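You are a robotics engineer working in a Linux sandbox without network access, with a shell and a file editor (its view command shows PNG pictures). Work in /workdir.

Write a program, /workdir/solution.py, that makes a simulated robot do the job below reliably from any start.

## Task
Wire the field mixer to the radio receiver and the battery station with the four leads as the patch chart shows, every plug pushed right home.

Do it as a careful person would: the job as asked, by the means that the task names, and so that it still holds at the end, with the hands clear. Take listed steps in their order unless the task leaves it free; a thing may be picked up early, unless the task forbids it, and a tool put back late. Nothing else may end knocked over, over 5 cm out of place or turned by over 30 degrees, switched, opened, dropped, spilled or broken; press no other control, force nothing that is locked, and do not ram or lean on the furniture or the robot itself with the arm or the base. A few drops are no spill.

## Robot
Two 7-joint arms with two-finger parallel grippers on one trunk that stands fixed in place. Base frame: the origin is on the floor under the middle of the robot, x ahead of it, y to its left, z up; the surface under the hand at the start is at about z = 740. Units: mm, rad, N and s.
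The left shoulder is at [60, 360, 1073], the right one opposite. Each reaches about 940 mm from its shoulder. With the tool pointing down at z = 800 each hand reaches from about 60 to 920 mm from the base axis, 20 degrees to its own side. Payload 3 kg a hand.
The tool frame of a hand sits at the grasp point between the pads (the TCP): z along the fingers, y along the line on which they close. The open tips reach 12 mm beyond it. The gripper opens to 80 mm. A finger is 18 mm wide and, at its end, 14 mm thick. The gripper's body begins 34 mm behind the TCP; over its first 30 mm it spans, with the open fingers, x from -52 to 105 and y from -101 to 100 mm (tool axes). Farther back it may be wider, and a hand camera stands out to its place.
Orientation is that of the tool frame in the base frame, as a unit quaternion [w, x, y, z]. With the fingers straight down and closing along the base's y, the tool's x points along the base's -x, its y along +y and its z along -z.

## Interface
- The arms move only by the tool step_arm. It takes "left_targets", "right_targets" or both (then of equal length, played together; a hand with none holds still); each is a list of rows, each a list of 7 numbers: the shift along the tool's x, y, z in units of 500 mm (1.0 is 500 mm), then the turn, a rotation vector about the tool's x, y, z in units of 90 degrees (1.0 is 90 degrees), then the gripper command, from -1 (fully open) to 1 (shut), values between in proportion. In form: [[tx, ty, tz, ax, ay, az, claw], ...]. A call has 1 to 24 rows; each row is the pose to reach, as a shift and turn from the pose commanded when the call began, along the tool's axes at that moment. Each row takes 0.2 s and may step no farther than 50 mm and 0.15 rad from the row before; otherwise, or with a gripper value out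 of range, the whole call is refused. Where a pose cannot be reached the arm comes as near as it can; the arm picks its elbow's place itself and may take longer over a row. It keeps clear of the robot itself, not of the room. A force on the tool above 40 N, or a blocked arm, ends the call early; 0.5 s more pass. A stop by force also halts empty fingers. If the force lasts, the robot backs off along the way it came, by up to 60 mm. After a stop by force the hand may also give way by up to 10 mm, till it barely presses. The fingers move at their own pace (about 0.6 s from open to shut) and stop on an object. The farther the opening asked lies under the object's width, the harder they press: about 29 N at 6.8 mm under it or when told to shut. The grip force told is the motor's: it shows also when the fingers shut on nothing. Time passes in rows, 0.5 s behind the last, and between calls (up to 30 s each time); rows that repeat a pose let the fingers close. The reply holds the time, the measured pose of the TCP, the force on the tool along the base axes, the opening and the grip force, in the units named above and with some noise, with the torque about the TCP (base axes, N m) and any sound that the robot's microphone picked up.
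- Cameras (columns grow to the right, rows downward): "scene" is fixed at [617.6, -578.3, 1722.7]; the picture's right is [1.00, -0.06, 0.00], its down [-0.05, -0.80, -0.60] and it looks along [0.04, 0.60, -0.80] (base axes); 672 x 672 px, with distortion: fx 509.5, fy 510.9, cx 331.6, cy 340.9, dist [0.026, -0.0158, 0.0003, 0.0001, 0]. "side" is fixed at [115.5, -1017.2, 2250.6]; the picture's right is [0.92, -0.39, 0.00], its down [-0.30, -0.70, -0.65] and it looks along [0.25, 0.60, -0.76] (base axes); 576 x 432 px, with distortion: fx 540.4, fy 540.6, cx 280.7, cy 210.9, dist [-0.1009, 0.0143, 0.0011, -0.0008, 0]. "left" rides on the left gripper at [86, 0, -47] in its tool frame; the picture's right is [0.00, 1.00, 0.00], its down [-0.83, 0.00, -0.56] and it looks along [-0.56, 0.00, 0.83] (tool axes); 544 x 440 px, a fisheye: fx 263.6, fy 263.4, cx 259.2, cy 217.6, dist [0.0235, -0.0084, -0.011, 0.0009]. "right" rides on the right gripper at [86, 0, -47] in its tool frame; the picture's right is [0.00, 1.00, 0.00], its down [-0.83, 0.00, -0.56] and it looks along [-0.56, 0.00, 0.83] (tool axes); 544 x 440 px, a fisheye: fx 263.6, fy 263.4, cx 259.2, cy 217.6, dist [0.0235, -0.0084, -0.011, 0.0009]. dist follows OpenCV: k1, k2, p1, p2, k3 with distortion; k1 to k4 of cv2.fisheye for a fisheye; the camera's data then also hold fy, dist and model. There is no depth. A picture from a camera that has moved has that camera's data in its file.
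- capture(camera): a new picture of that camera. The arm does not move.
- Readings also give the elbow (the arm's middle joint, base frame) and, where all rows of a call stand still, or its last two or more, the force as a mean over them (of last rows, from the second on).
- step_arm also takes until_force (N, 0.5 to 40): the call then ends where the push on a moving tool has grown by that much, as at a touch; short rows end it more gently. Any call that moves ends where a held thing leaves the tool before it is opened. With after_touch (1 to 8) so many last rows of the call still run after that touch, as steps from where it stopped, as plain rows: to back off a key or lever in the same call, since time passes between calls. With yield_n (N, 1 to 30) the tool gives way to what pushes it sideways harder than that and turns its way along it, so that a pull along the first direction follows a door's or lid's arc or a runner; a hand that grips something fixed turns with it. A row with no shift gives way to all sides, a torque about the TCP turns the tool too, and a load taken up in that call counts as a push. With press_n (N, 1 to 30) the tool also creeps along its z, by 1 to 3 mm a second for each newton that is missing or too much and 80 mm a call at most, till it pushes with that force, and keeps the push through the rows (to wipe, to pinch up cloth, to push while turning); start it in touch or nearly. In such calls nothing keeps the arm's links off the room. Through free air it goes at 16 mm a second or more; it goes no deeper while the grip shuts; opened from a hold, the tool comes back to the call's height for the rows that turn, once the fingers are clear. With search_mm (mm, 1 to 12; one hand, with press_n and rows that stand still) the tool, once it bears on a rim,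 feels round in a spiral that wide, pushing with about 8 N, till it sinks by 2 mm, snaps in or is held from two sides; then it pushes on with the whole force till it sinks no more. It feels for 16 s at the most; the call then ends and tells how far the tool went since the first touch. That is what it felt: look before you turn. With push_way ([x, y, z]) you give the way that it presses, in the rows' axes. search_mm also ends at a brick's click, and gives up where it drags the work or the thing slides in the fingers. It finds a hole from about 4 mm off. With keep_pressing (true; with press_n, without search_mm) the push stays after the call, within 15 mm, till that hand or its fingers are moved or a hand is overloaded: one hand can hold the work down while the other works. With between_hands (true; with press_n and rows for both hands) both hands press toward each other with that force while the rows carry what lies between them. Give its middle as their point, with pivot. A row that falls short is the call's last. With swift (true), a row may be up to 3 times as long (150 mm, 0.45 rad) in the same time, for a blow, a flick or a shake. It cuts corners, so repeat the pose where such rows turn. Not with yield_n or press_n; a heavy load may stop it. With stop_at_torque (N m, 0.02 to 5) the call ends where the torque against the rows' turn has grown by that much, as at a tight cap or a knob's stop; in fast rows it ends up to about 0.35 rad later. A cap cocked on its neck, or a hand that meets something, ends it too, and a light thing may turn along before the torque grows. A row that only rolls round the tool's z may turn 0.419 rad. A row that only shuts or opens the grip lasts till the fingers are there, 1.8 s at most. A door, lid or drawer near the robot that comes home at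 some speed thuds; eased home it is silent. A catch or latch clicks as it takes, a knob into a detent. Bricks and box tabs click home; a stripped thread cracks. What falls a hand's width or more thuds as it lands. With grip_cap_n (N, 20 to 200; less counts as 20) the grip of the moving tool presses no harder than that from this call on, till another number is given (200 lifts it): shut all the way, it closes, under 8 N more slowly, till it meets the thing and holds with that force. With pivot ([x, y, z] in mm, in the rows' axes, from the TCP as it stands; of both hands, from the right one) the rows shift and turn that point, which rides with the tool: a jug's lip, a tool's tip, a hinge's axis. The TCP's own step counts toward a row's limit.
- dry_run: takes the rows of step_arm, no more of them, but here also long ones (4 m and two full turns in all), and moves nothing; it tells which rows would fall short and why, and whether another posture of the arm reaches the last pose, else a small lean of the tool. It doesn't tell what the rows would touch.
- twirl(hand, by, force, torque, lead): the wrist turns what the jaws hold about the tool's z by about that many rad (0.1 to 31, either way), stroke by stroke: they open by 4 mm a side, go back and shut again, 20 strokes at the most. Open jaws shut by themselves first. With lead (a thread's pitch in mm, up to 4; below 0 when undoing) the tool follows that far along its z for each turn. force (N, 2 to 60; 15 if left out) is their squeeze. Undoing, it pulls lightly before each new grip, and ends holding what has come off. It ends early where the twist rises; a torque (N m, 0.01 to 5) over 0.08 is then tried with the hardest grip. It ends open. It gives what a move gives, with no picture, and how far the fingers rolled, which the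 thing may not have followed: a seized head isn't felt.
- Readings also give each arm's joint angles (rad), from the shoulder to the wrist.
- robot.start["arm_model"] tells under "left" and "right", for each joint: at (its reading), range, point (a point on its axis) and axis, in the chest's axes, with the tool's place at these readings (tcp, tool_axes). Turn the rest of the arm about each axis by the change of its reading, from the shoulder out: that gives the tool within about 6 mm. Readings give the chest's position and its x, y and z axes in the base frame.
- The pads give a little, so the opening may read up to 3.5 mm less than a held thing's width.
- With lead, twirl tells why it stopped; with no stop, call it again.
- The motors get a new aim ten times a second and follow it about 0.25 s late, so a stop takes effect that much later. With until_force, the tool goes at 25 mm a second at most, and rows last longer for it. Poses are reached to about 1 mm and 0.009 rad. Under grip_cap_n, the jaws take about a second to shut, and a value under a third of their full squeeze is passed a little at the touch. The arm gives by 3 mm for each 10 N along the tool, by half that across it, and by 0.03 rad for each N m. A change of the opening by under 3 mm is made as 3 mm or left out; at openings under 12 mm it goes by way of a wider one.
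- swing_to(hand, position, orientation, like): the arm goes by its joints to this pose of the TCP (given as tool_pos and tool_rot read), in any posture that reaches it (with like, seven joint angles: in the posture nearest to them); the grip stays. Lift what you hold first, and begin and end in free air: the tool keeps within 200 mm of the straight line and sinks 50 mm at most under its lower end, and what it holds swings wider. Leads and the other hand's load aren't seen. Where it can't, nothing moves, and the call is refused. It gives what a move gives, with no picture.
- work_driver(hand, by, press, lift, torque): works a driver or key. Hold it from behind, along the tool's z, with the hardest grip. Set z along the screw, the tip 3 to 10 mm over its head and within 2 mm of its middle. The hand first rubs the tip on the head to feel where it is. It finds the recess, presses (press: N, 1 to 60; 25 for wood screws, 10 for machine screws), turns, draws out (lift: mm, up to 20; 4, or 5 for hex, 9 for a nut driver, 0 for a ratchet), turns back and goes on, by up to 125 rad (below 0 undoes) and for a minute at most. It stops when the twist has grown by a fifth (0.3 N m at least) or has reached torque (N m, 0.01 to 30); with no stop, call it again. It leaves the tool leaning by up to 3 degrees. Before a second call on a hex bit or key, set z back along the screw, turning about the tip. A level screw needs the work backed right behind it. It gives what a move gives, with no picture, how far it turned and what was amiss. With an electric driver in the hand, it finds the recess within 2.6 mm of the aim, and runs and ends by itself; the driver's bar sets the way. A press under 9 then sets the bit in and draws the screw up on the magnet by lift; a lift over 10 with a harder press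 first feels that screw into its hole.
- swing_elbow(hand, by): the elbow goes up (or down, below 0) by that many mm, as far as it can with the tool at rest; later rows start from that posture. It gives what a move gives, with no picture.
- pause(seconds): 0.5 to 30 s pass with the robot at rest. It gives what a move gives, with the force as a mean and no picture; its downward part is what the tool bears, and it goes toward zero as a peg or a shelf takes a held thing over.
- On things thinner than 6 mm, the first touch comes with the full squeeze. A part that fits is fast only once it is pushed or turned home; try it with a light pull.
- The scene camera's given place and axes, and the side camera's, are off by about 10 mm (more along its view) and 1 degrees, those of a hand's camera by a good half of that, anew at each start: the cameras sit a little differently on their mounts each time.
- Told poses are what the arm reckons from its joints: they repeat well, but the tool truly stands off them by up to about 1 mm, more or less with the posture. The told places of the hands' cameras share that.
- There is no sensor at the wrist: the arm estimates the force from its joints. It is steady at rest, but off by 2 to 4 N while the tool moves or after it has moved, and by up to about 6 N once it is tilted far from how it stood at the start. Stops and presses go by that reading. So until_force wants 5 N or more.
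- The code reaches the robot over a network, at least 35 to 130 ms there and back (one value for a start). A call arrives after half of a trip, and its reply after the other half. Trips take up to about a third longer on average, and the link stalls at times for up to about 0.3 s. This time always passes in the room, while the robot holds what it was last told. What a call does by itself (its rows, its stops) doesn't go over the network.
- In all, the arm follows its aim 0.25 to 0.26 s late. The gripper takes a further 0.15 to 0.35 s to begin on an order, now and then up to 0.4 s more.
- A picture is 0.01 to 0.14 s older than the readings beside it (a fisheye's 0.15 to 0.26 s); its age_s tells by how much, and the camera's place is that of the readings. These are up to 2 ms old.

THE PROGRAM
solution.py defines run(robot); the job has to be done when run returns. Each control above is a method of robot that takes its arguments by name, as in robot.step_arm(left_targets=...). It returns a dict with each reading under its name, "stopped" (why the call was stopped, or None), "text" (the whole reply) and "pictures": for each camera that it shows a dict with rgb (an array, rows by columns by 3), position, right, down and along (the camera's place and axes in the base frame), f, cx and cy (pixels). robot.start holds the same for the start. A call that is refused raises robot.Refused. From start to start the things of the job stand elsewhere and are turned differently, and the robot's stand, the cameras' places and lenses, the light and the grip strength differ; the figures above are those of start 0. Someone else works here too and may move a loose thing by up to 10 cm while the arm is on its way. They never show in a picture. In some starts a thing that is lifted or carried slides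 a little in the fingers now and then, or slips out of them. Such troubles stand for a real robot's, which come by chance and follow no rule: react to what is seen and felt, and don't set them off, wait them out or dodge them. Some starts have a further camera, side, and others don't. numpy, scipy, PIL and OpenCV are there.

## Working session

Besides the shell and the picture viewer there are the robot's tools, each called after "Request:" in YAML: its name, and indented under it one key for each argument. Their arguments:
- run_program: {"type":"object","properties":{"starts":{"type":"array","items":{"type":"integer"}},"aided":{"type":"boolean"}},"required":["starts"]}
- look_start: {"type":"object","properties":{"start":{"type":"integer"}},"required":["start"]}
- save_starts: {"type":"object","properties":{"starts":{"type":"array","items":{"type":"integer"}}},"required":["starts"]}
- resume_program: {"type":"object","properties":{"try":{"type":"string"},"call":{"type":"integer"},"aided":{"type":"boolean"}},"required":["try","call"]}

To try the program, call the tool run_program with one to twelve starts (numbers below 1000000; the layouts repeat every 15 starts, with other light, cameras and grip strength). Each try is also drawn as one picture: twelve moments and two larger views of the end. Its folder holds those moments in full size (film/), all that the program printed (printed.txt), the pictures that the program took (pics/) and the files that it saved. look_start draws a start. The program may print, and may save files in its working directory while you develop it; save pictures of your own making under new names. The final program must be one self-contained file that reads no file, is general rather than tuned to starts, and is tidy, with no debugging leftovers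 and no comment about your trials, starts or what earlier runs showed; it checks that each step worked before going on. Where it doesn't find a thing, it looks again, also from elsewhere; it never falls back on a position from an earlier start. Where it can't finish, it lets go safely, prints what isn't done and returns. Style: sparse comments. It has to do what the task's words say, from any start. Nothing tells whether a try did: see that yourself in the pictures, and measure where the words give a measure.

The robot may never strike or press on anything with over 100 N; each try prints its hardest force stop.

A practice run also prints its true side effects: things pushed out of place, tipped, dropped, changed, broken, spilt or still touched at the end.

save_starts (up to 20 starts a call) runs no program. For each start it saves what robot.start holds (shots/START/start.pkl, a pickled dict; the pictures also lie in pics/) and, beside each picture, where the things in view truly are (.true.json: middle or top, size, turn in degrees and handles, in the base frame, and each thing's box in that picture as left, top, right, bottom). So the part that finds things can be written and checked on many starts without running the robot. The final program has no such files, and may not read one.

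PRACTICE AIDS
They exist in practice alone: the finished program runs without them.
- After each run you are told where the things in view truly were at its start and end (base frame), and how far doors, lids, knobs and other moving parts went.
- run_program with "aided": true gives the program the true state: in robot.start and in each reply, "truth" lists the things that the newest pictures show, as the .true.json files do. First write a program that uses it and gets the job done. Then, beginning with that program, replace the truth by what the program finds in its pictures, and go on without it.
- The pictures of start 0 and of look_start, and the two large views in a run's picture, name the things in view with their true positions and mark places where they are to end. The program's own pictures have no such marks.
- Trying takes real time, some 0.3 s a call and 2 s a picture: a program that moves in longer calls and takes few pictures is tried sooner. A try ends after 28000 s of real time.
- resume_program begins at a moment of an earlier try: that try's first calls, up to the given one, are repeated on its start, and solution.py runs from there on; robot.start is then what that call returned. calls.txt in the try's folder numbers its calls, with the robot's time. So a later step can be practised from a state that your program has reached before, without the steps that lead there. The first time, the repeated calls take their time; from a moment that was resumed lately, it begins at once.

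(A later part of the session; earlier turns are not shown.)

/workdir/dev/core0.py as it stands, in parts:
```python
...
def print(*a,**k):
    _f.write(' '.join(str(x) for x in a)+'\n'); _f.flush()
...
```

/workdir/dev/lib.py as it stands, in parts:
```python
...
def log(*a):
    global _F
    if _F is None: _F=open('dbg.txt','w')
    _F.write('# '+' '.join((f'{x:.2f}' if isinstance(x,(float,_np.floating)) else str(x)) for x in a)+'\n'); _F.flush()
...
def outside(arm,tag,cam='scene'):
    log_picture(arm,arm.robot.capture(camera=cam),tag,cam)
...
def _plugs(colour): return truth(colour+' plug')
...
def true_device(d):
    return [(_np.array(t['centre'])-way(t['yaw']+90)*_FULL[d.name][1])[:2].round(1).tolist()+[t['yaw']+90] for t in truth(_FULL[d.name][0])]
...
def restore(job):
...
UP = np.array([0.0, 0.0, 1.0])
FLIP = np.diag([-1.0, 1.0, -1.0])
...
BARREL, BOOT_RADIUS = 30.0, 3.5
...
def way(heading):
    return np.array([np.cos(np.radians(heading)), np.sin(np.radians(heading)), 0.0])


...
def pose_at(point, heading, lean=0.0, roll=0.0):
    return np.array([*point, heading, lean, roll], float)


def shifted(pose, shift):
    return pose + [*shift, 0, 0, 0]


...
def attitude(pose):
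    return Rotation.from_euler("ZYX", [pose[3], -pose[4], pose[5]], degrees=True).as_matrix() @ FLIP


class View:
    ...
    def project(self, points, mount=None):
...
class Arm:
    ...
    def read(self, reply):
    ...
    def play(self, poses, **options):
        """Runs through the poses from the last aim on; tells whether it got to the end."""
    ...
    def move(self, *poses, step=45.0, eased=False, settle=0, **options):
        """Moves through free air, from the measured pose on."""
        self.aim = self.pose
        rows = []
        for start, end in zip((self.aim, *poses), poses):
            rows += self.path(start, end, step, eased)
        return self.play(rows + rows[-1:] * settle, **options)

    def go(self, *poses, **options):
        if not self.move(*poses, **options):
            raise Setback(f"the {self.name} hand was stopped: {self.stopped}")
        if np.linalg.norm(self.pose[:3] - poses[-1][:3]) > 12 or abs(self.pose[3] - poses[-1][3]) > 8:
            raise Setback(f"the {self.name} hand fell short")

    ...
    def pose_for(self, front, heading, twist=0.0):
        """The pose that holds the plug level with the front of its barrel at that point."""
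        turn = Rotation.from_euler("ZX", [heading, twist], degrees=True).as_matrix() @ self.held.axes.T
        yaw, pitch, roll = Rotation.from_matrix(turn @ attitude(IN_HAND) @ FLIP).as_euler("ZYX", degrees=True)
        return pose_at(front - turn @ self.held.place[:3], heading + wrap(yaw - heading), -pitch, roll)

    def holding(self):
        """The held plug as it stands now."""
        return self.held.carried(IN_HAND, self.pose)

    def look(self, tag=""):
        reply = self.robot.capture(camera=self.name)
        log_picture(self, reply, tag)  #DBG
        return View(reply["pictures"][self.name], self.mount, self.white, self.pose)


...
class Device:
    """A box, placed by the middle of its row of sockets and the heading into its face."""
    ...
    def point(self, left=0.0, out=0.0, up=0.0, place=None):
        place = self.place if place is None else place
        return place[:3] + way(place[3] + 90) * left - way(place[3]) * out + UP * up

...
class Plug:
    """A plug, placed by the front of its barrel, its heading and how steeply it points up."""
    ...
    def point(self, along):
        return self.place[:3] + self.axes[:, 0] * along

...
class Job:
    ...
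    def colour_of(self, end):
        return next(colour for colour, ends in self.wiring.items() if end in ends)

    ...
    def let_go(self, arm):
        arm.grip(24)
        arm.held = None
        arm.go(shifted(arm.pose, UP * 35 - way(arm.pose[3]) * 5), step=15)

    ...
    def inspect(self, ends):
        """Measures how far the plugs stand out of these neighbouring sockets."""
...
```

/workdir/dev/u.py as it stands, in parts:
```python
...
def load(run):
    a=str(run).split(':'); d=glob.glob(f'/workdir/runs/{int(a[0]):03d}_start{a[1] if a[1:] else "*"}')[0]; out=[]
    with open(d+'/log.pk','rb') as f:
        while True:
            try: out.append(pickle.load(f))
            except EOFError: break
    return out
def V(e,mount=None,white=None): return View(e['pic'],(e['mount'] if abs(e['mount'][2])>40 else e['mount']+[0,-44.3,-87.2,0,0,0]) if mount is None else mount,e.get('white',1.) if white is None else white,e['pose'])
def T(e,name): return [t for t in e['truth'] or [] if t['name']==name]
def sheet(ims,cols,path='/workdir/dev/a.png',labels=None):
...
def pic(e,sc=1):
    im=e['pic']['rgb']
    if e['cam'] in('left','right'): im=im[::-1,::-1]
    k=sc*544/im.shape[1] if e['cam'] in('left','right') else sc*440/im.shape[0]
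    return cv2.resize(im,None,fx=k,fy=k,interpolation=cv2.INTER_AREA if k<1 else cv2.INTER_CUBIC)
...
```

View /workdir/dev/a.png

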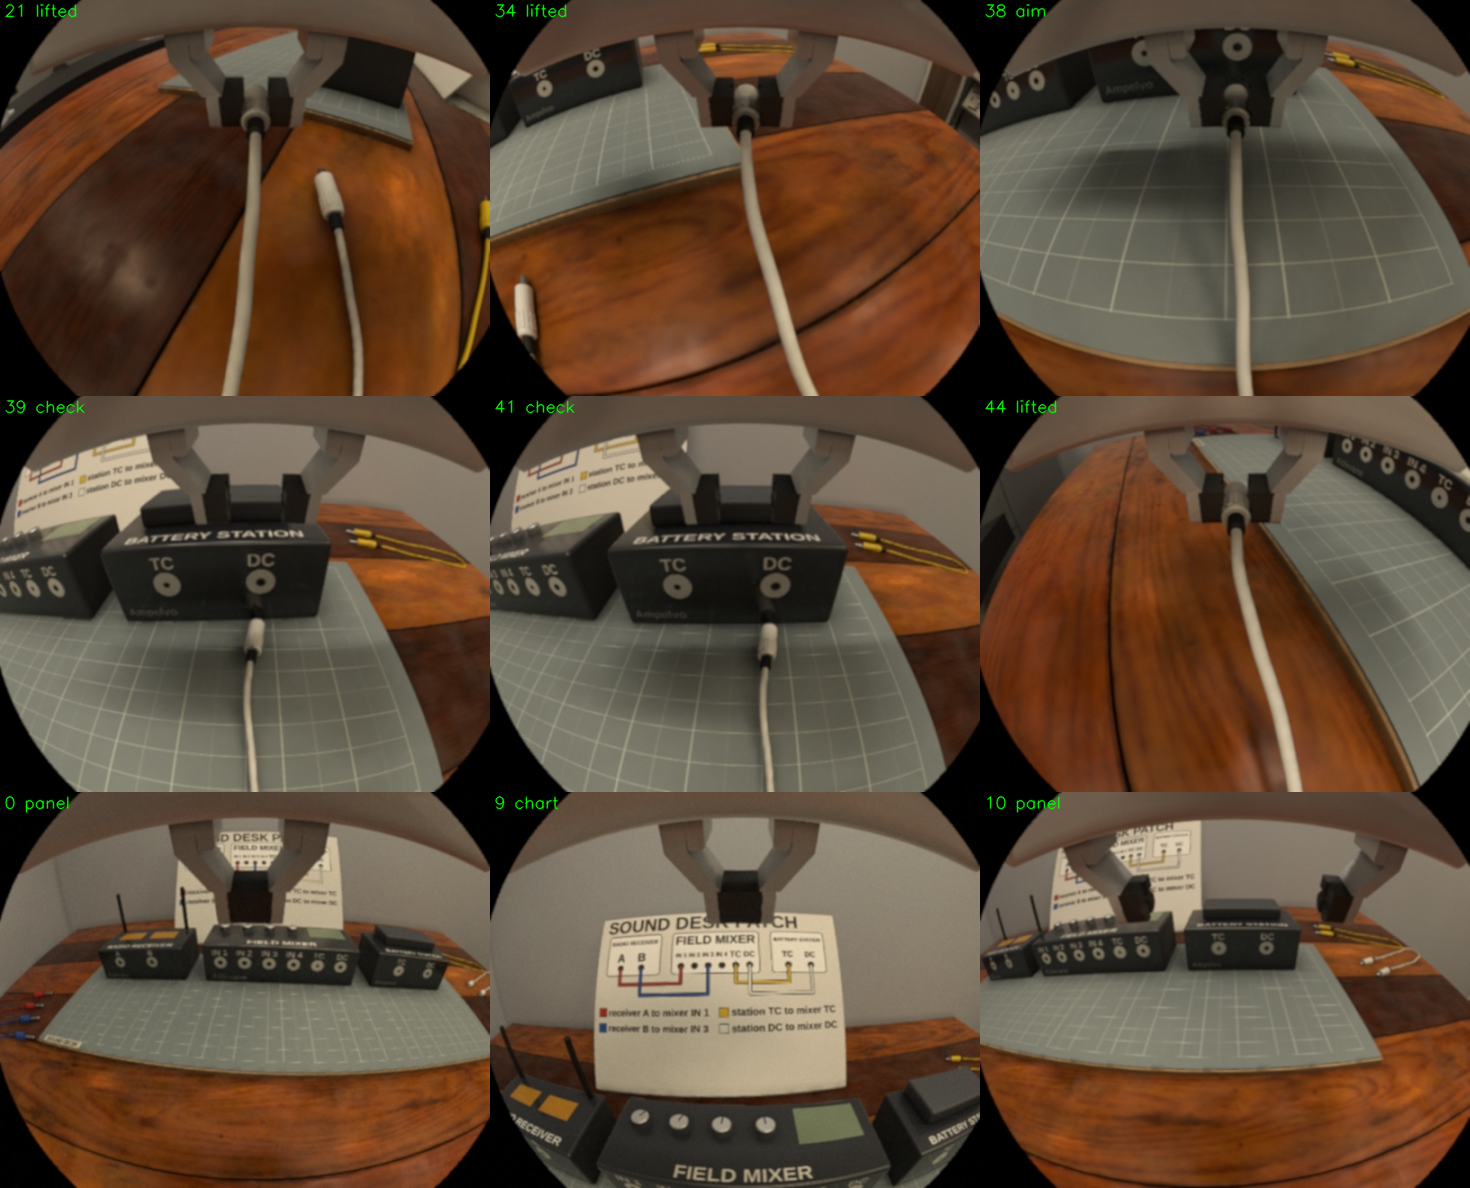

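```bash
cd /workdir/dev; cat > t_y.py <<'EOF'
def _state(self, arm, end, hole, tag):
    arm.look(tag)
    c = self.colour_of(end)
    log(tag, [(np.round(t['centre'], 1).tolist(), t['tilt']) for t in _plugs(c) if np.linalg.norm(t['centre'] - hole) < 60], true_device(self.devices[end[0]]))

def push(self, arm, end, hole):
    heading, pin = self.devices[end[0]].heading, arm.held.kind.pin
    inward, left = way(heading), way(heading + 90)
    arm.aim = arm.pose
    def at(d, y=0, z=0, yaw=0, pitch=0):
        base = arm.pose_for(hole + inward * (d - pin), heading)
        turn = Rotation.from_rotvec(np.radians(UP * yaw - left * pitch)).as_matrix()
        centre = hole + inward * 9
        a, b, c = Rotation.from_matrix(turn @ attitude(base) @ FLIP).as_euler("ZYX", degrees=True)
        return pose_at(centre + turn @ (base[:3] - centre) + left * y + UP * z, a, -b, c)
    depth = lambda: (arm.holding().place[:3] - hole) @ inward + pin
    arm.play([at(d) for d in range(-1, 22, 2)] + [at(21)] * 2)
    log("first", depth(), arm.force)
    for name, amp in (("z", 1.2), ("y", 1.2), ("pitch", 2), ("yaw", 2), ("z", 2.5), ("y", 2.5), ("pitch", 4), ("yaw", 4)):
        for s in (1, -1, 0):
            arm.play([at(21.5, **{name: amp * s})] * 4)
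            log(name, amp * s, depth(), arm.force, "snap" in arm.text, arm.stopped)
        _state(self, arm, end, hole, "held")
    return True
Job.push = push

def run(robot):
    job = restore(Job(robot))
    arm = job.left
    arm.width = 0
    arm.held = Plug("red", [20.96, 0, -6.14, 0, 0])
    job.devices["receiver"].place = np.array([751.47, 465.91, 790.77, -3.04])
    end = ("receiver", "A")
    job.push(arm, end, np.array([753.32, 500.94, 790.85]))
EOF
python build.py debug 14:31 41 t_y.py; python - <<'EOF'
from u import *
L=load('15:31')
ims=[]
for i,e in enumerate(L):
    if e['tag']=='above' or i==33:
        v=V(e)
        for t in T(e,'red plug'):
            p=v.project(np.array(t['centre'],float)).round().astype(int)
            if 70<p[0]<470 and 70<p[1]<370: ims.append(cv2.resize(e['pic']['rgb'][p[1]-70:p[1]+70,p[0]-50:p[0]+50][::-1,::-1],None,fx=4,fy=4,interpolation=cv2.INTER_CUBIC)*1.5)
sheet(ims[:4],4)
EOF
```

```text
(no output)
```

Request:
resume_program:
  try: "runs/015_start31"
  call: 66
  aided: true

```text
start 31: the program ran to its end; ended at 140 s after 33 calls; force stops 0; side effects: wr red lead a is still touched; picture: runs/018_start31/film.png
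truly, at the start (base frame, mm): red lead middle [669.0, 849.0, 743.0]; red plug middle [667.0, 717.0, 747.0], turned 4.0 degrees; red plug middle [708.0, 722.0, 747.0], turned 8.0 degrees; blue lead middle [572.0, 807.0, 743.0]; blue plug middle [581.0, 667.0, 747.0], turned 4.0 degrees; blue plug middle [628.0, 695.0, 747.0], turned 7.0 degrees; yellow lead middle [882.0, -381.0, 743.0]; yellow plug middle [896.0, -257.0, 746.0], turned 165.0 degrees; yellow plug middle [936.0, -268.0, 746.0], turned 165.0 degrees; white lead middle [790.0, -412.0, 743.0]; white plug middle [724.0, -308.0, 746.0], turned -157.0 degrees; white plug middle [763.0, -292.0, 746.0], turned -157.0 degrees
truly, at the end (base frame, mm): red lead middle [542.0, 423.0, 755.0]; red plug middle [739.0, 502.0, 791.0], turned -122.0 degrees; red plug middle [344.0, 320.0, 747.0], turned 122.0 degrees; blue lead middle [572.0, 807.0, 743.0]; blue plug middle [581.0, 667.0, 747.0], turned 4.0 degrees; blue plug middle [628.0, 695.0, 747.0], turned 7.0 degrees; yellow lead middle [882.0, -381.0, 743.0]; yellow plug middle [896.0, -257.0, 746.0], turned 165.0 degrees; yellow plug middle [936.0, -268.0, 746.0], turned 165.0 degrees; white lead middle [790.0, -412.0, 743.0]; white plug middle [724.0, -308.0, 746.0], turned -157.0 degrees; white plug middle [763.0, -292.0, 746.0], turned -157.0 degrees; radio receiver middle [802.0, 459.0, 826.0], turned -94.0 degrees; work board middle [703.0, 208.0, 745.0], turned -93.0 degrees; field mixer middle [788.0, 204.0, 793.0], turned -93.0 degrees; patch chart middle [1023.0, 240.0, 873.0], turned -89.0 degrees
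```

```bash
cd /workdir/runs/018_start31; grep "^#" dbg.txt | grep -v "^# pic" | cut -c1-120 | head -120; cat printed.txt
```

```text
# first 18.54 [-8.7  1.8  1. ]
# z 1.20 18.82 [-10.1   1.8  -0.2] False None
# z -1.20 19.53 [-11.6   2.2   2.3] False None
# z 0.00 19.65 [-7.8  2.9  0.5] False None
# held [([738.0, 502.0, 791.0], 90)] [[753.9, 461.5, -3.0]]
# y 1.20 19.62 [-9.6  1.9  0.8] False None
# y -1.20 19.74 [-8.4  4.2  1.2] False None
# y 0.00 19.72 [-9.5  1.7  1.6] False None
# held [([738.0, 502.0, 791.0], 90)] [[753.9, 461.5, -3.0]]
# pitch 2 19.57 [-5.8  2.9  0.6] False None
# pitch -2 19.84 [-8.4  2.8  1.1] False None
# pitch 0 19.63 [-5.7  3.1  1.5] False None
# held [([738.0, 502.0, 791.0], 90)] [[753.9, 461.5, -3.0]]
# yaw 2 19.88 [-5.1  3.5  1.5] False None
# yaw -2 19.74 [-6.5  0.8  1.8] False None
# yaw 0 19.81 [-5.3  1.5  2.8] False None
# held [([738.0, 502.0, 791.0], 90)] [[753.9, 461.5, -3.0]]
# z 2.50 19.78 [-3.5  2.1 -0.4] False None
# z -2.50 19.95 [-5.7  1.7  5.2] False None
# z 0.00 19.95 [-4.2  1.7  1.9] False None
# held [([739.0, 502.0, 791.0], 91)] [[753.9, 461.5, -3.0]]
# y 2.50 20.02 [-5.  -1.4  1.7] False None
# y -2.50 20.06 [-4.9  5.2  1.9] False None
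# y 0.00 20.03 [-3.2  2.   1.8] False None
# held [([739.0, 502.0, 791.0], 91)] [[753.9, 461.5, -3.0]]
# pitch 4 20.04 [-7.7  0.2  5.5] False None
# pitch -4 20.12 [-4.4  1.5 -2.2] False None
# pitch 0 20.06 [-2.   3.3 -1.2] False None
# held [([739.0, 502.0, 790.0], 91)] [[753.9, 461.5, -3.0]]
# yaw 4 20.16 [-3.8  4.8 -1.7] False None
# yaw -4 20.98 [-2.8  0.6 -1.4] False None
# yaw 0 20.82 [-4.1  2.  -2.1] False None
# held [([739.0, 502.0, 791.0], 91)] [[754.9, 462.3, -4.0]]
```

View /workdir/dev/a.png

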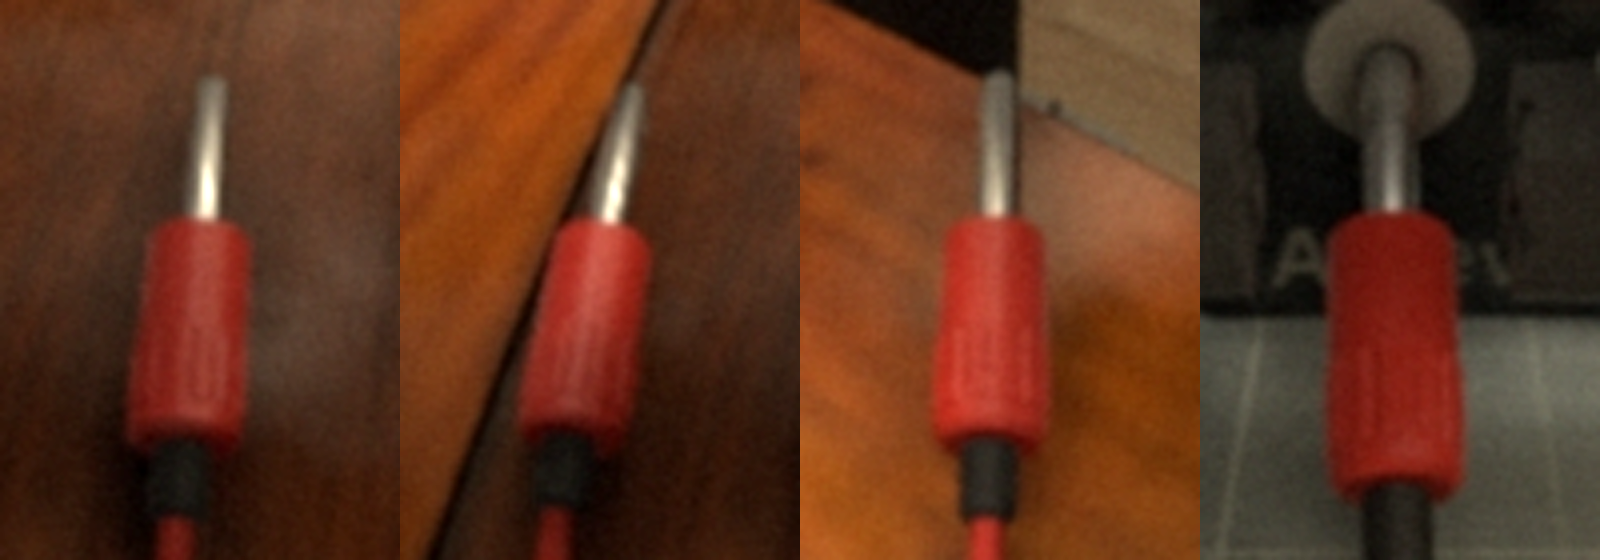

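```bash
cd /workdir/dev; python - <<'EOF'
s=open('t_y.py').read()
a=s.index('    for name, amp in'); b=s.index('    return True')
s=s[:a]+'''    goal = 21
    for k in range(14):
        goal = max(goal, depth() + 2.5 + 0.12 * k)
        arm.play([at(goal, pitch=3 * s) for s in (1, 1, -1, -1) * 2 + (0, 0, 0)])
        log("rock", goal, depth(), arm.force, "snap" in arm.text, arm.stopped)
        _state(self, arm, end, hole, "held")
        if "snap" in arm.text: break
'''+s[b:]
open('t_y.py','w').write(s)
EOF
python build.py debug 14:31 41 t_y.py
```

```text
(no output)
```

Request:
resume_program:
  try: "runs/015_start31"
  call: 66
  aided: true

```text
start 31: the program ran to its end; ended at 146 s after 29 calls; force stops 0; side effects: wr red lead a is still touched; picture: runs/019_start31/film.png
truly, at the start (base frame, mm): red lead middle [669.0, 849.0, 743.0]; red plug middle [667.0, 717.0, 747.0], turned 4.0 degrees; red plug middle [708.0, 722.0, 747.0], turned 8.0 degrees; blue lead middle [572.0, 807.0, 743.0]; blue plug middle [581.0, 667.0, 747.0], turned 4.0 degrees; blue plug middle [628.0, 695.0, 747.0], turned 7.0 degrees; yellow lead middle [882.0, -381.0, 743.0]; yellow plug middle [896.0, -257.0, 746.0], turned 165.0 degrees; yellow plug middle [936.0, -268.0, 746.0], turned 165.0 degrees; white lead middle [790.0, -412.0, 743.0]; white plug middle [724.0, -308.0, 746.0], turned -157.0 degrees; white plug middle [763.0, -292.0, 746.0], turned -157.0 degrees
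truly, at the end (base frame, mm): red lead middle [546.0, 424.0, 756.0]; red plug middle [744.0, 504.0, 791.0], turned -159.0 degrees; red plug middle [347.0, 322.0, 747.0], turned 122.0 degrees; blue lead middle [572.0, 807.0, 743.0]; blue plug middle [581.0, 667.0, 747.0], turned 4.0 degrees; blue plug middle [628.0, 695.0, 747.0], turned 7.0 degrees; yellow lead middle [882.0, -381.0, 743.0]; yellow plug middle [896.0, -257.0, 746.0], turned 165.0 degrees; yellow plug middle [936.0, -268.0, 746.0], turned 165.0 degrees; white lead middle [790.0, -412.0, 743.0]; white plug middle [724.0, -308.0, 746.0], turned -157.0 degrees; white plug middle [763.0, -292.0, 746.0], turned -157.0 degrees; radio receiver middle [805.0, 459.0, 826.0], turned -95.0 degrees; work board middle [704.0, 208.0, 745.0], turned -93.0 degrees; field mixer middle [789.0, 204.0, 793.0], turned -93.0 degrees; patch chart middle [1023.0, 240.0, 873.0], turned -89.0 degrees
```

```bash
cd /workdir/runs/019_start31; grep "^#" dbg.txt | grep -v "^# pic" | cut -c1-120 | paste - - | head -120; cat printed.txt
```

```text
# first 18.54 [-8.7  1.8  1. ]	# rock 21.04 19.32 [-4.3  2.5 -0.6] False None
# held [([738.0, 502.0, 791.0], 91)] [[753.9, 461.5, -3.0]]	# rock 21.94 20.25 [-4.1  2.3 -0.4] False None
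# held [([738.0, 502.0, 791.0], 90)] [[753.9, 461.5, -3.0]]	# rock 22.99 20.97 [-5.9  3.5  1.2] False None
# held [([739.0, 502.0, 791.0], 91)] [[753.9, 461.5, -3.0]]	# rock 23.83 21.79 [-4.1  3.8 -0.4] False None
# held [([740.0, 502.0, 791.0], 91)] [[753.9, 461.5, -3.0]]	# rock 24.77 22.56 [-5.8  5.  -0.9] False None
# held [([740.0, 503.0, 791.0], 90)] [[754.9, 462.3, -4.0]]	# rock 25.66 23.35 [-5.7  5.  -0.3] False None
# held [([741.0, 503.0, 791.0], 91)] [[754.9, 462.3, -4.0]]	# rock 26.57 23.91 [-5.3  4.1 -0.7] False None
# held [([741.0, 503.0, 791.0], 91)] [[754.9, 462.3, -4.0]]	# rock 27.25 24.58 [-7.5  4.5 -0.9] False None
# held [([742.0, 503.0, 791.0], 91)] [[755.9, 462.3, -4.0]]	# rock 28.04 25.40 [-6.9  7.3 -1.1] False None
# held [([742.0, 504.0, 791.0], 91)] [[755.9, 462.3, -4.0]]	# rock 28.98 26.17 [-7.5  6.3 -1.1] False None
# held [([743.0, 504.0, 791.0], 90)] [[756.0, 463.1, -5.0]]	# rock 29.87 26.45 [-9.   6.  -1.1] False None
# held [([743.0, 504.0, 791.0], 90)] [[757.0, 463.1, -5.0]]	# rock 30.27 27.36 [-7.8  5.7 -0.8] False None
# held [([743.0, 504.0, 791.0], 91)] [[757.0, 463.1, -5.0]]	# rock 31.30 27.96 [-7.6  5.6 -1. ] False None
# held [([744.0, 504.0, 791.0], 91)] [[757.0, 463.1, -5.0]]	# rock 32.02 28.68 [-6.   5.  -1.4] False None
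# held [([744.0, 504.0, 791.0], 91)] [[758.0, 463.1, -5.0]]	
```

```bash
cd /workdir/dev; python - <<'EOF'
from u import *
L=load('14:31')
# antenna tips: rays from two views
for i in (0,9,1): print(i,L[i]['pose'])
print(T(L[0],'radio receiver'))
sheet([pic(L[i],1.4) for i in (1,9)],2)
EOF
cat > t_y.py <<'EOF'
def _state(self, arm, end, hole, tag):
    arm.look(tag)
    c = self.colour_of(end)
    log(tag, [(np.round(t['centre'], 1).tolist(), t['tilt']) for t in _plugs(c) if np.linalg.norm(t['centre'] - hole) < 60], true_device(self.devices[end[0]]))
TOPS = {"receiver": 22.0, "mixer": 26.0, "station": 30.0}
def push(self, arm, end, hole):
    heading, pin = self.devices[end[0]].heading, arm.held.kind.pin
    inward, left = way(heading), way(heading + 90)
    arm.aim = arm.pose
    at = lambda d: arm.pose_for(hole + inward * (d - pin), heading)
    depth = lambda: (arm.holding().place[:3] - hole) @ inward + pin
    arm.play([at(d) for d in range(-1, 22, 2)] + [at(21)] * 2)
    log("first", depth(), arm.force)
    gap = pin - depth()
    arm.play([at(depth() - 0.5)] * 2)
    self.let_go(arm)
    top = TOPS[end[0]]
    def pinch(gap, aside=0, up=0):
        front = hole + inward * 10 + UP * top
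        rear = hole - inward * (gap + BARREL)
        span = front - rear
        tilt = np.degrees(np.arcsin(span[2] / np.linalg.norm(span)))
        pose = pose_at((front + rear) / 2 + left * arm.side * (13 + aside) + UP * up, heading - 90 * arm.side, 0, tilt * arm.side)
        arm.width = np.linalg.norm(span)
        return shifted(pose, -12 * attitude(pose)[:, 2])
    arm.go(pinch(gap + 4, 3, 45), step=20)
    arm.go(pinch(gap + 4, 3, 4), step=10, settle=1)
    arm.go(pinch(gap + 4, 0, 4), settle=2)
    _state(self, arm, end, hole, "ready"); outside(arm, "ready")
    arm.move(pinch(gap + 4, 0, -6), step=0.7, until_force=5)
    touch = arm.pose[2] - pinch(gap + 4)[2]
    log("touch", touch, arm.force, arm.stopped)
    for g in np.arange(gap + 4, -14, -3.5):
        aim = pinch(g, 0, touch - 4)
        arm.play([aim] * 4)
        log("pinch", g, arm.width, arm.opening, arm.force, (arm.pose - aim), "snap" in arm.text, arm.stopped, arm.text.split("gripper_force")[1][:8].split())
        _state(self, arm, end, hole, "pinch")
        if "snap" in arm.text: break
    outside(arm, "ready")
    arm.go(pinch(5, 2, 2), pinch(5, 2, 50), step=10)
    self.gaps[end] = 5
    return True
Job.push = push

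def run(robot):
    job = restore(Job(robot))
    arm = job.left
    arm.width = 0
    arm.held = Plug("red", [20.96, 0, -6.14, 0, 0])
    job.devices["receiver"].place = np.array([751.47, 465.91, 790.77, -3.04])
    end = ("receiver", "A")
    job.push(arm, end, np.array([753.32, 500.94, 790.85]))
    job.inspect([end])
EOF
python build.py debug 14:31 41 t_y.py
```

```text
0 [499.5  249.9  960.1    0.14  20.04  -0.14]
9 [ 758.8   205.1  1019.6    -2.66   36.      0.02]
1 [587.6  317.7  900.6   -3.56   7.8    0.01]
[{'name': 'radio receiver', 'centre': [801.0, 459.0, 826.0], 'size': [180.0, 98.0, 151.0], 'yaw': -93.0, 'tilt': 0, 'foot_top_z': [751.0, 902.0]}]
```

Request:
resume_program:
  try: "runs/015_start31"
  call: 66
  aided: true

```text
start 31: the program ran to its end; ended at 137 s after 32 calls; force stops 0; side effects: none; picture: runs/020_start31/film.png
truly, at the start (base frame, mm): red lead middle [669.0, 849.0, 743.0]; red plug middle [667.0, 717.0, 747.0], turned 4.0 degrees; red plug middle [708.0, 722.0, 747.0], turned 8.0 degrees; blue lead middle [572.0, 807.0, 743.0]; blue plug middle [581.0, 667.0, 747.0], turned 4.0 degrees; blue plug middle [628.0, 695.0, 747.0], turned 7.0 degrees; yellow lead middle [882.0, -381.0, 743.0]; yellow plug middle [896.0, -257.0, 746.0], turned 165.0 degrees; yellow plug middle [936.0, -268.0, 746.0], turned 165.0 degrees; white lead middle [790.0, -412.0, 743.0]; white plug middle [724.0, -308.0, 746.0], turned -157.0 degrees; white plug middle [763.0, -292.0, 746.0], turned -157.0 degrees
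truly, at the end (base frame, mm): red lead middle [539.0, 421.0, 755.0]; red plug middle [736.0, 501.0, 791.0], turned -119.0 degrees; red plug middle [341.0, 317.0, 747.0], turned -57.0 degrees; blue lead middle [572.0, 807.0, 743.0]; blue plug middle [581.0, 667.0, 747.0], turned 4.0 degrees; blue plug middle [628.0, 695.0, 747.0], turned 7.0 degrees; yellow lead middle [882.0, -381.0, 743.0]; yellow plug middle [896.0, -257.0, 746.0], turned 165.0 degrees; yellow plug middle [936.0, -268.0, 746.0], turned 165.0 degrees; white lead middle [790.0, -412.0, 743.0]; white plug middle [724.0, -308.0, 746.0], turned -157.0 degrees; white plug middle [763.0, -292.0, 746.0], turned -157.0 degrees; radio receiver middle [801.0, 459.0, 826.0], turned -93.0 degrees; field mixer middle [788.0, 204.0, 793.0], turned -93.0 degrees; work board middle [703.0, 208.0, 745.0], turned -93.0 degrees; patch chart middle [1023.0, 240.0, 873.0], turned -89.0 degrees
```

```bash
cd /workdir/runs/020_start31; grep "^#" dbg.txt | grep -v "^# pic" | cut -c1-170 | head -120; cat printed.txt; cd /workdir/dev; python - <<'EOF'
from u import *
L=load(20)
ims=[pic(e,1) if e['cam']!='scene' else cv2.resize(e['pic']['rgb'][130:330,230:477],(544,440),interpolation=cv2.INTER_CUBIC) for e in L]
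ids=[0,1,len(L)-4,len(L)-3,len(L)-2,len(L)-1]
sheet([cv2.resize(ims[i],None,fx=.85,fy=.85) for i in ids],3,labels=[f"{i} {L[i]['tag']}" for i in ids])
EOF
```

```text
# first 18.54 [-8.6  2.   1.3]
# ready [([737.0, 502.0, 791.0], 90)] [[753.9, 461.5, -3.0]]
# touch 4.00 [-0.1  0.  -1.2] stopped in row 5 (left hand): the force on the tool changed by as much as was asked; the commanded pose now lies on the row's line, as far a
# pinch 15.46 59.67 59.60 [-2.4 -0.9  4.6] [ 1.12  0.2   4.5  -0.03  0.07  0.05] False None [':', '0.0', 'le']
# pinch [([737.0, 502.0, 791.0], 90)] [[753.9, 461.5, -3.0]]
# pinch 11.96 56.43 56.80 [-2.6  1.8  5.1] [ 0.42  0.18  4.4   0.05  0.06 -0.1 ] False None [':', '0.5', 'le']
# pinch [([737.0, 502.0, 791.0], 90)] [[753.9, 461.5, -3.0]]
# pinch 8.46 53.22 52.90 [-2.6 -0.3  6.4] [ 0.26  0.46  4.13 -0.19 -0.04  0.1 ] False None [':', '0.4', 'le']
# pinch [([737.0, 501.0, 791.0], 91)] [[753.9, 461.5, -3.0]]
# pinch 4.96 50.06 50.60 [-3.   3.   7.3] [-0.68  0.84  4.28 -0.12  0.02 -0.16] False None [':', '2.7', 'le']
# pinch [([737.0, 501.0, 791.0], 91)] [[753.9, 461.5, -3.0]]
# pinch 1.46 46.94 46.70 [-2.9  3.7  6.5] [-0.28  1.01  4.35  0.19  0.04 -0.03] False None [':', '1.2', 'le']
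# pinch [([736.0, 501.0, 791.0], 91)] [[753.9, 461.5, -3.0]]
# pinch -2.04 43.88 43.90 [-2.7  2.3  5.8] [-0.43  1.28  4.07  0.03 -0.05 -0.02] False None [':', '1.2', 'le']
# pinch [([736.0, 501.0, 791.0], 90)] [[753.9, 461.5, -3.0]]
# pinch -5.54 40.89 41.20 [-2.4  2.7  6.9] [-0.44  1.35  4.04  0.15  0.09 -0.11] False None [':', '1.0', 'le']
# pinch [([736.0, 501.0, 791.0], 91)] [[753.9, 461.5, -3.0]]
# pinch -9.04 37.98 38.40 [-3.3  1.6  5.5] [0.31 1.52 4.17 0.14 0.01 0.12] False None [':', '0.8', 'le']
# pinch [([736.0, 501.0, 791.0], 90)] [[753.9, 461.5, -3.0]]
# pinch -12.54 35.19 35.40 [-2.3  2.6  6.8] [ 0.41  1.38  4.19  0.2   0.04 -0.21] False None [':', '1.0', 'le']
# pinch [([736.0, 501.0, 791.0], 90)] [[753.9, 461.5, -3.0]]
# gap red 12.92 share 0.97 true [12.7]
# dev [751.96 465.9  790.77  -2.81] 2 [[753.9, 461.5, -3.0]]
```

View /workdir/dev/a.png

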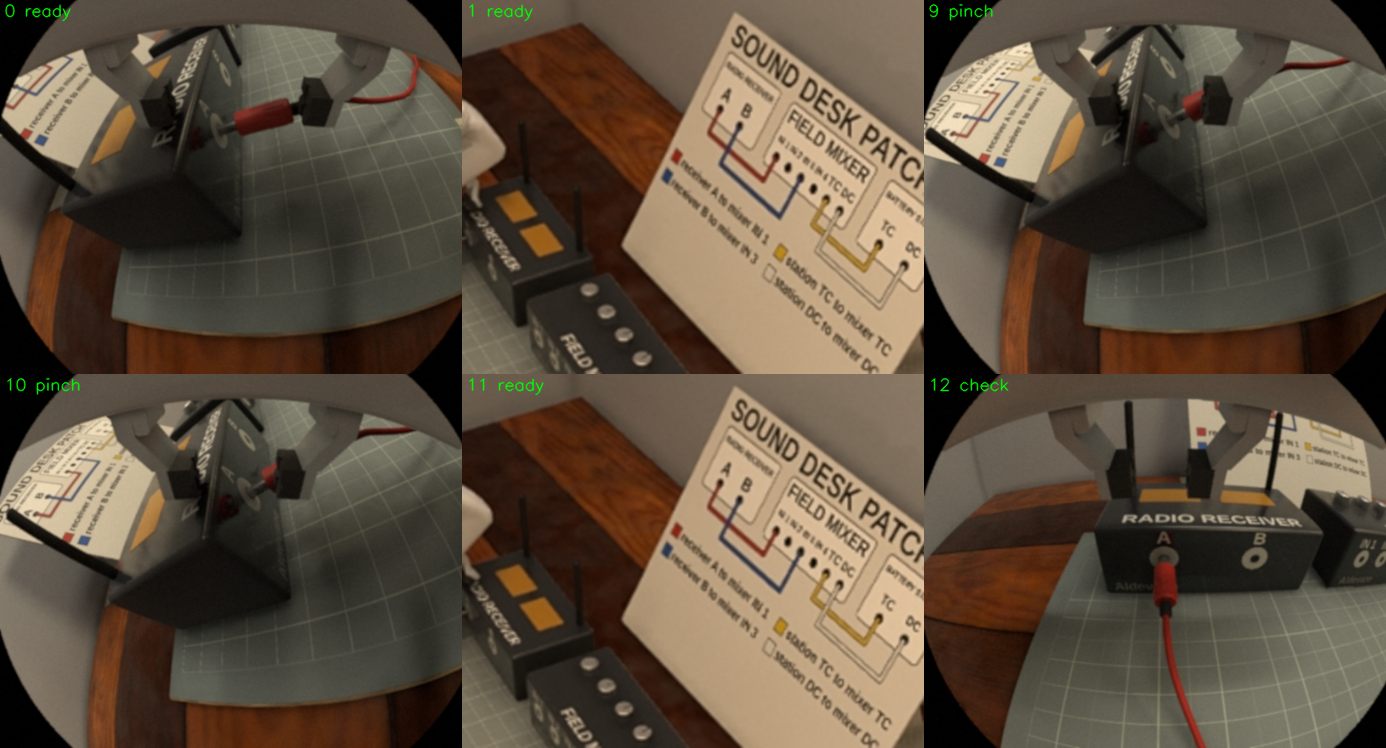

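```bash
cd /workdir/dev; python - <<'EOF'
from u import *
L=load(20)
dev=Device('receiver',[751.47,465.91,790.77,-3.04]); ims=[]
for i in (2,5):
    e=L[i]; v=V(e); k=6; x0,y0=160,240
    im=cv2.resize(np.clip(e['pic']['rgb'][y0:y0+130,x0:x0+230]*1.6,0,255).astype(np.uint8),None,fx=k,fy=k,interpolation=cv2.INTER_CUBIC)
    def line(a,b,c):
        p=((v.project(np.linspace(a,b,20))-[x0,y0]+.5)*k-.5).round().astype(np.int32); cv2.polylines(im,[p],False,c,1,cv2.LINE_AA)
    for z,c in((22,(0,255,0)),(26,(255,255,0))): line(dev.point(-90,0,z),dev.point(90,0,z),c)
    A=attitude(e['pose']); P=lambda x,y,z:e['pose'][:3]+A@[x,y,z]
    w=e['opening']/2
    for s in(1,-1):
        q=[P(9,s*w,-9),P(9,s*w,12),P(9,s*(w+14),12),P(9,s*(w+14),-9)]
        for a,b in zip(q,q[1:]+q[:1]): line(a,b,(0,255,255))
        line(P(9,s*w,12),P(-9,s*w,12),(0,255,255))
    line(dev.point(35,0,0),dev.point(35,60,0),(255,0,255))
    ims.append(im[::-1,::-1])
sheet(ims,1)
EOF
```

```text
(no output)
```

View /workdir/dev/a.png

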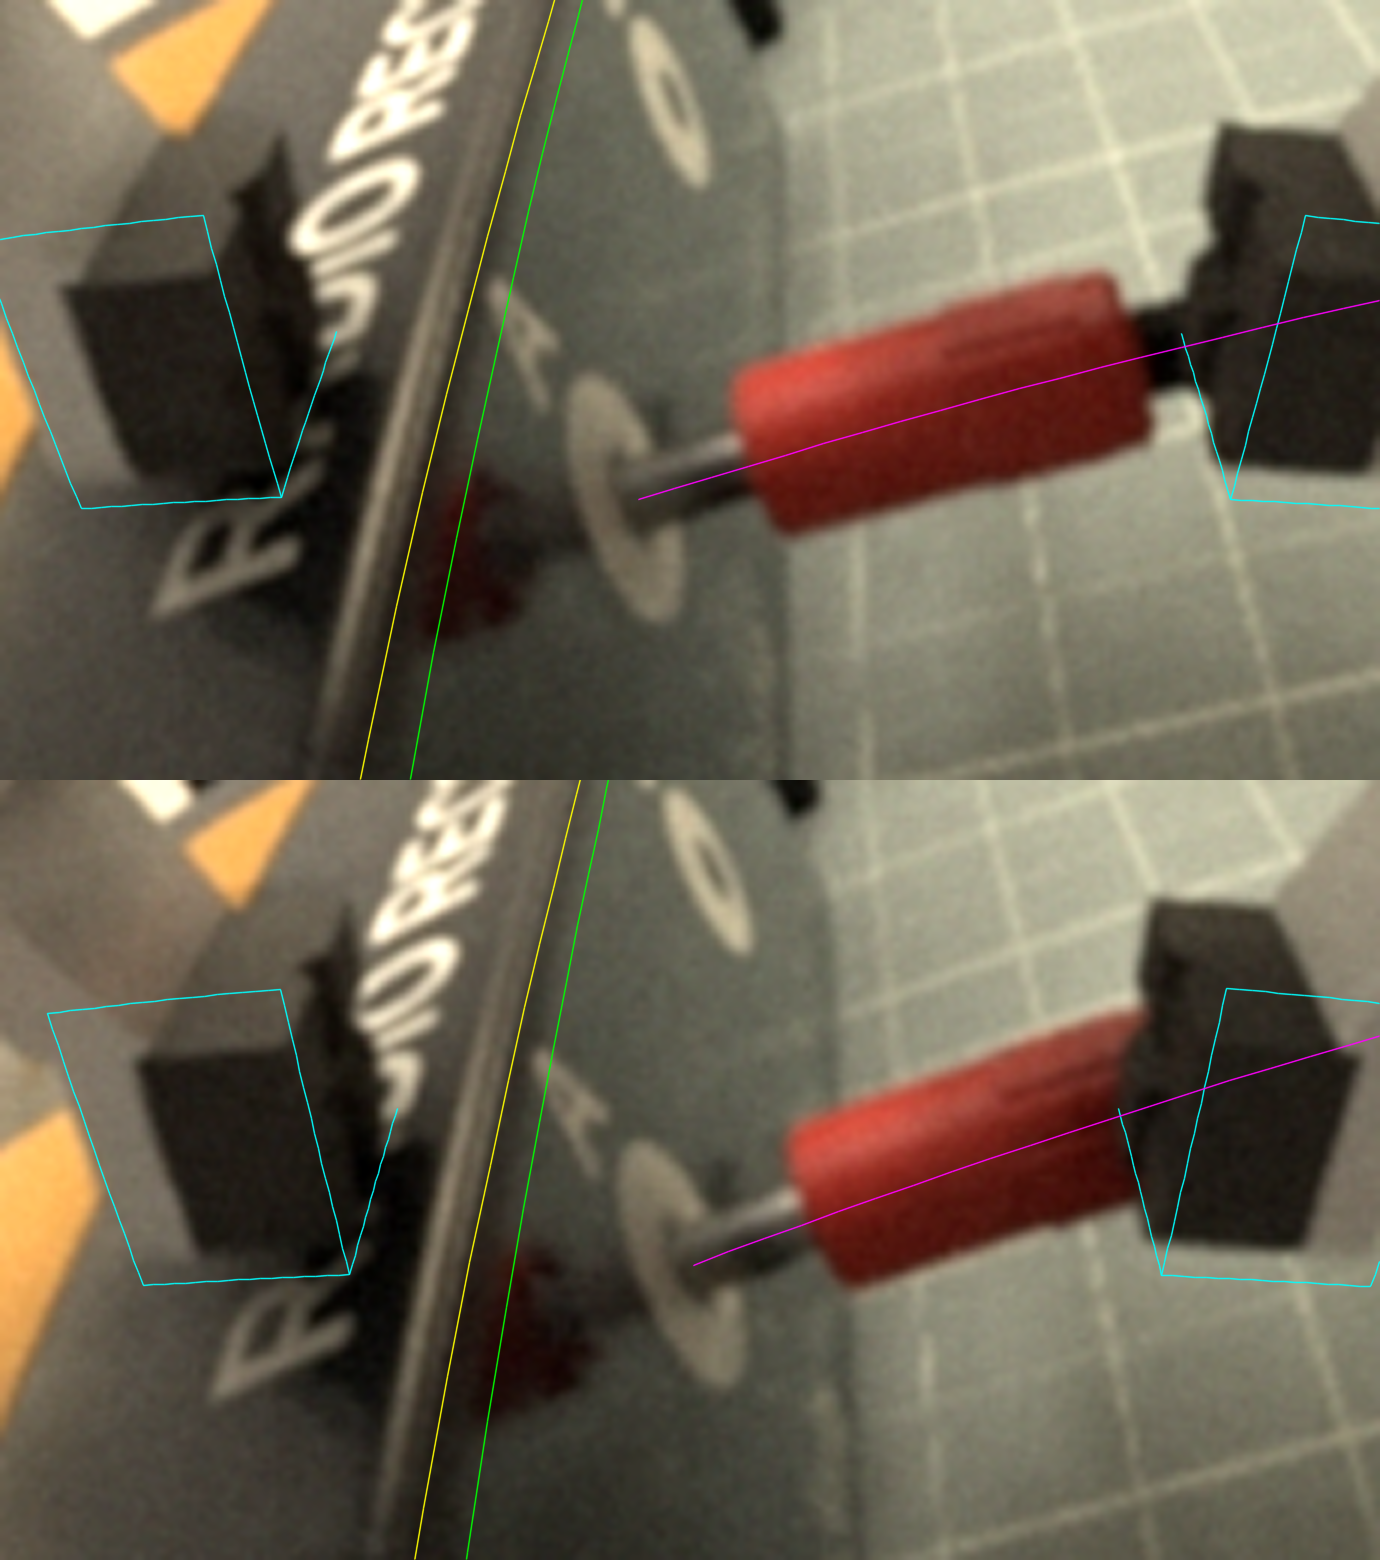

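```bash
cd /workdir/dev; sed -i 's/TOPS = {"receiver": 22.0/TOPS = {"receiver": 26.0/; s/rear = hole - inward \* (gap + BARREL)/rear = hole - inward * (gap + BARREL) - UP * 3/; s/front = hole + inward \* 10/front = hole + inward * 16/; s/(13 + aside)/(12.5 + aside)/; s/touch - 4)/touch - 6)/' t_y.py; python build.py debug 14:31 41 t_y.py
```

```text
(no output)
```

Request:
resume_program:
  try: "runs/015_start31"
  call: 66
  aided: true

```text
start 31: the program crashed; ended at 133 s after 30 calls; force stops 1, the hardest at 40 N; side effects: wr red lead a is still touched; picture: runs/021_start31/film.png
truly, at the start (base frame, mm): red lead middle [669.0, 849.0, 743.0]; red plug middle [667.0, 717.0, 747.0], turned 4.0 degrees; red plug middle [708.0, 722.0, 747.0], turned 8.0 degrees; blue lead middle [572.0, 807.0, 743.0]; blue plug middle [581.0, 667.0, 747.0], turned 4.0 degrees; blue plug middle [628.0, 695.0, 747.0], turned 7.0 degrees; yellow lead middle [882.0, -381.0, 743.0]; yellow plug middle [896.0, -257.0, 746.0], turned 165.0 degrees; yellow plug middle [936.0, -268.0, 746.0], turned 165.0 degrees; white lead middle [790.0, -412.0, 743.0]; white plug middle [724.0, -308.0, 746.0], turned -157.0 degrees; white plug middle [763.0, -292.0, 746.0], turned -157.0 degrees
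truly, at the end (base frame, mm): red lead middle [545.0, 423.0, 756.0]; red plug middle [744.0, 501.0, 791.0], turned 89.0 degrees; red plug middle [345.0, 321.0, 747.0], turned 122.0 degrees; blue lead middle [572.0, 807.0, 743.0]; blue plug middle [581.0, 667.0, 747.0], turned 4.0 degrees; blue plug middle [628.0, 695.0, 747.0], turned 7.0 degrees; yellow lead middle [882.0, -381.0, 743.0]; yellow plug middle [896.0, -257.0, 746.0], turned 165.0 degrees; yellow plug middle [936.0, -268.0, 746.0], turned 165.0 degrees; white lead middle [790.0, -412.0, 743.0]; white plug middle [724.0, -308.0, 746.0], turned -157.0 degrees; white plug middle [763.0, -292.0, 746.0], turned -157.0 degrees; radio receiver middle [801.0, 459.0, 826.0], turned -93.0 degrees; field mixer middle [788.0, 204.0, 793.0], turned -93.0 degrees; work board middle [703.0, 208.0, 745.0], turned -93.0 degrees; patch chart middle [1023.0, 240.0, 873.0], turned -89.0 degrees
Traceback (most recent call last):
  File "solution.py", line 1129, in run
    job.push(arm, end, np.array([753.32, 500.94, 790.85]))
    ~~~~~~~~^^^^^^^^^^^^^^^^^^^^^^^^^^^^^^^^^^^^^^^^^^^^^^
  File "solution.py", line 1117, in push
    arm.go(pinch(5, 2, 2), pinch(5, 2, 50), step=10)
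    ~~~~~~^^^^^^^^^^^^^^^^^^^^^^^^^^^^^^^^^^^^^^^^^^
  File "solution.py", line 225, in go
    raise Setback(f"the {self.name} hand was stopped: {self.stopped}")
<run_path>.Setback: the left hand was stopped: stopped in row 2 (left hand): the force on the tool passed its limit at 40 N (the readings are from after the stop); the commanded pose is now the measured one
```

```bash
cd /workdir/runs/021_start31; grep "^#" dbg.txt | grep -v "^# pic" | cut -c1-150 | head -120; cat printed.txt
```

```text
# first 18.54 [-8.6  2.   1.3]
# ready [([737.0, 502.0, 791.0], 90)] [[753.9, 461.5, -3.0]]
# touch -0.00 [0.3 0.1 0.7] stopped in row 11 (left hand): the force on the tool changed by as much as was asked; the commanded pose now lies on the r
# pinch 15.46 67.96 68.80 [-1.2  0.2  9.5] [ 0.44 -0.08  5.5  -0.22  0.07  0.91] False None [':', '1.1', 'le']
# pinch [([737.0, 502.0, 791.0], 90)] [[753.9, 461.5, -3.0]]
# pinch 11.96 64.81 64.90 [-4.6  1.4  9.9] [-0.06  0.1   5.92 -0.3   0.03  0.59] False None [':', '0.6', 'le']
# pinch [([737.0, 502.0, 791.0], 90)] [[753.9, 461.5, -3.0]]
# pinch 8.46 61.70 63.70 [-5.8  0.7 10.5] [-1.13  0.28  5.56 -0.44  0.21  0.38] False None [':', '7.4', 'le']
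# pinch [([738.0, 502.0, 791.0], 90)] [[753.9, 461.5, -3.0]]
# pinch 4.96 58.64 61.20 [-9.   1.  10.2] [-2.89  0.56  5.42 -0.44  0.16  0.31] False None [':', '10.5', 'l']
# pinch [([739.0, 502.0, 791.0], 91)] [[753.9, 461.5, -3.0]]
# pinch 1.46 55.62 57.00 [-12.5   0.3  11.1] [-3.11  0.64  5.51 -0.29  0.15  0.37] False None [':', '4.1', 'le']
# pinch [([743.0, 502.0, 791.0], 90)] [[753.9, 461.5, -3.0]]
# pinch -2.04 52.67 54.50 [-11.2   2.   11. ] [-3.21  1.21  5.34 -0.52  0.01  0.56] False None [':', '6.6', 'le']
# pinch [([744.0, 501.0, 791.0], 89)] [[753.9, 461.5, -3.0]]
# pinch -5.54 49.78 49.90 [-2.8  3.3  8.3] [-0.48  2.28  5.8  -0.06  0.09  0.71] False None [':', '1.0', 'le']
# pinch [([744.0, 501.0, 791.0], 90)] [[753.9, 461.5, -3.0]]
# pinch -9.04 46.98 47.10 [-3.   2.8  7.2] [-0.71  2.45  5.71 -0.06  0.29  0.38] False None [':', '1.8', 'le']
# pinch [([744.0, 501.0, 791.0], 90)] [[753.9, 461.5, -3.0]]
# pinch -12.54 44.28 44.60 [-2.8  3.9  7.3] [-0.9   2.22  5.48 -0.09  0.03  0.52] False None [':', '2.1', 'le']
# pinch [([744.0, 501.0, 791.0], 90)] [[753.9, 461.5, -3.0]]
Traceback (most recent call last):
  File "solution.py", line 1129, in run
    job.push(arm, end, np.array([753.32, 500.94, 790.85]))
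    ~~~~~~~~^^^^^^^^^^^^^^^^^^^^^^^^^^^^^^^^^^^^^^^^^^^^^^
  File "solution.py", line 1117, in push
    arm.go(pinch(5, 2, 2), pinch(5, 2, 50), step=10)
    ~~~~~~^^^^^^^^^^^^^^^^^^^^^^^^^^^^^^^^^^^^^^^^^^
  File "solution.py", line 225, in go
    raise Setback(f"the {self.name} hand was stopped: {self.stopped}")
<run_path>.Setback: the left hand was stopped: stopped in row 2 (left hand): the force on the tool passed its limit at 40 N (the readings are from after the stop); the commanded pose is now the measured one
```

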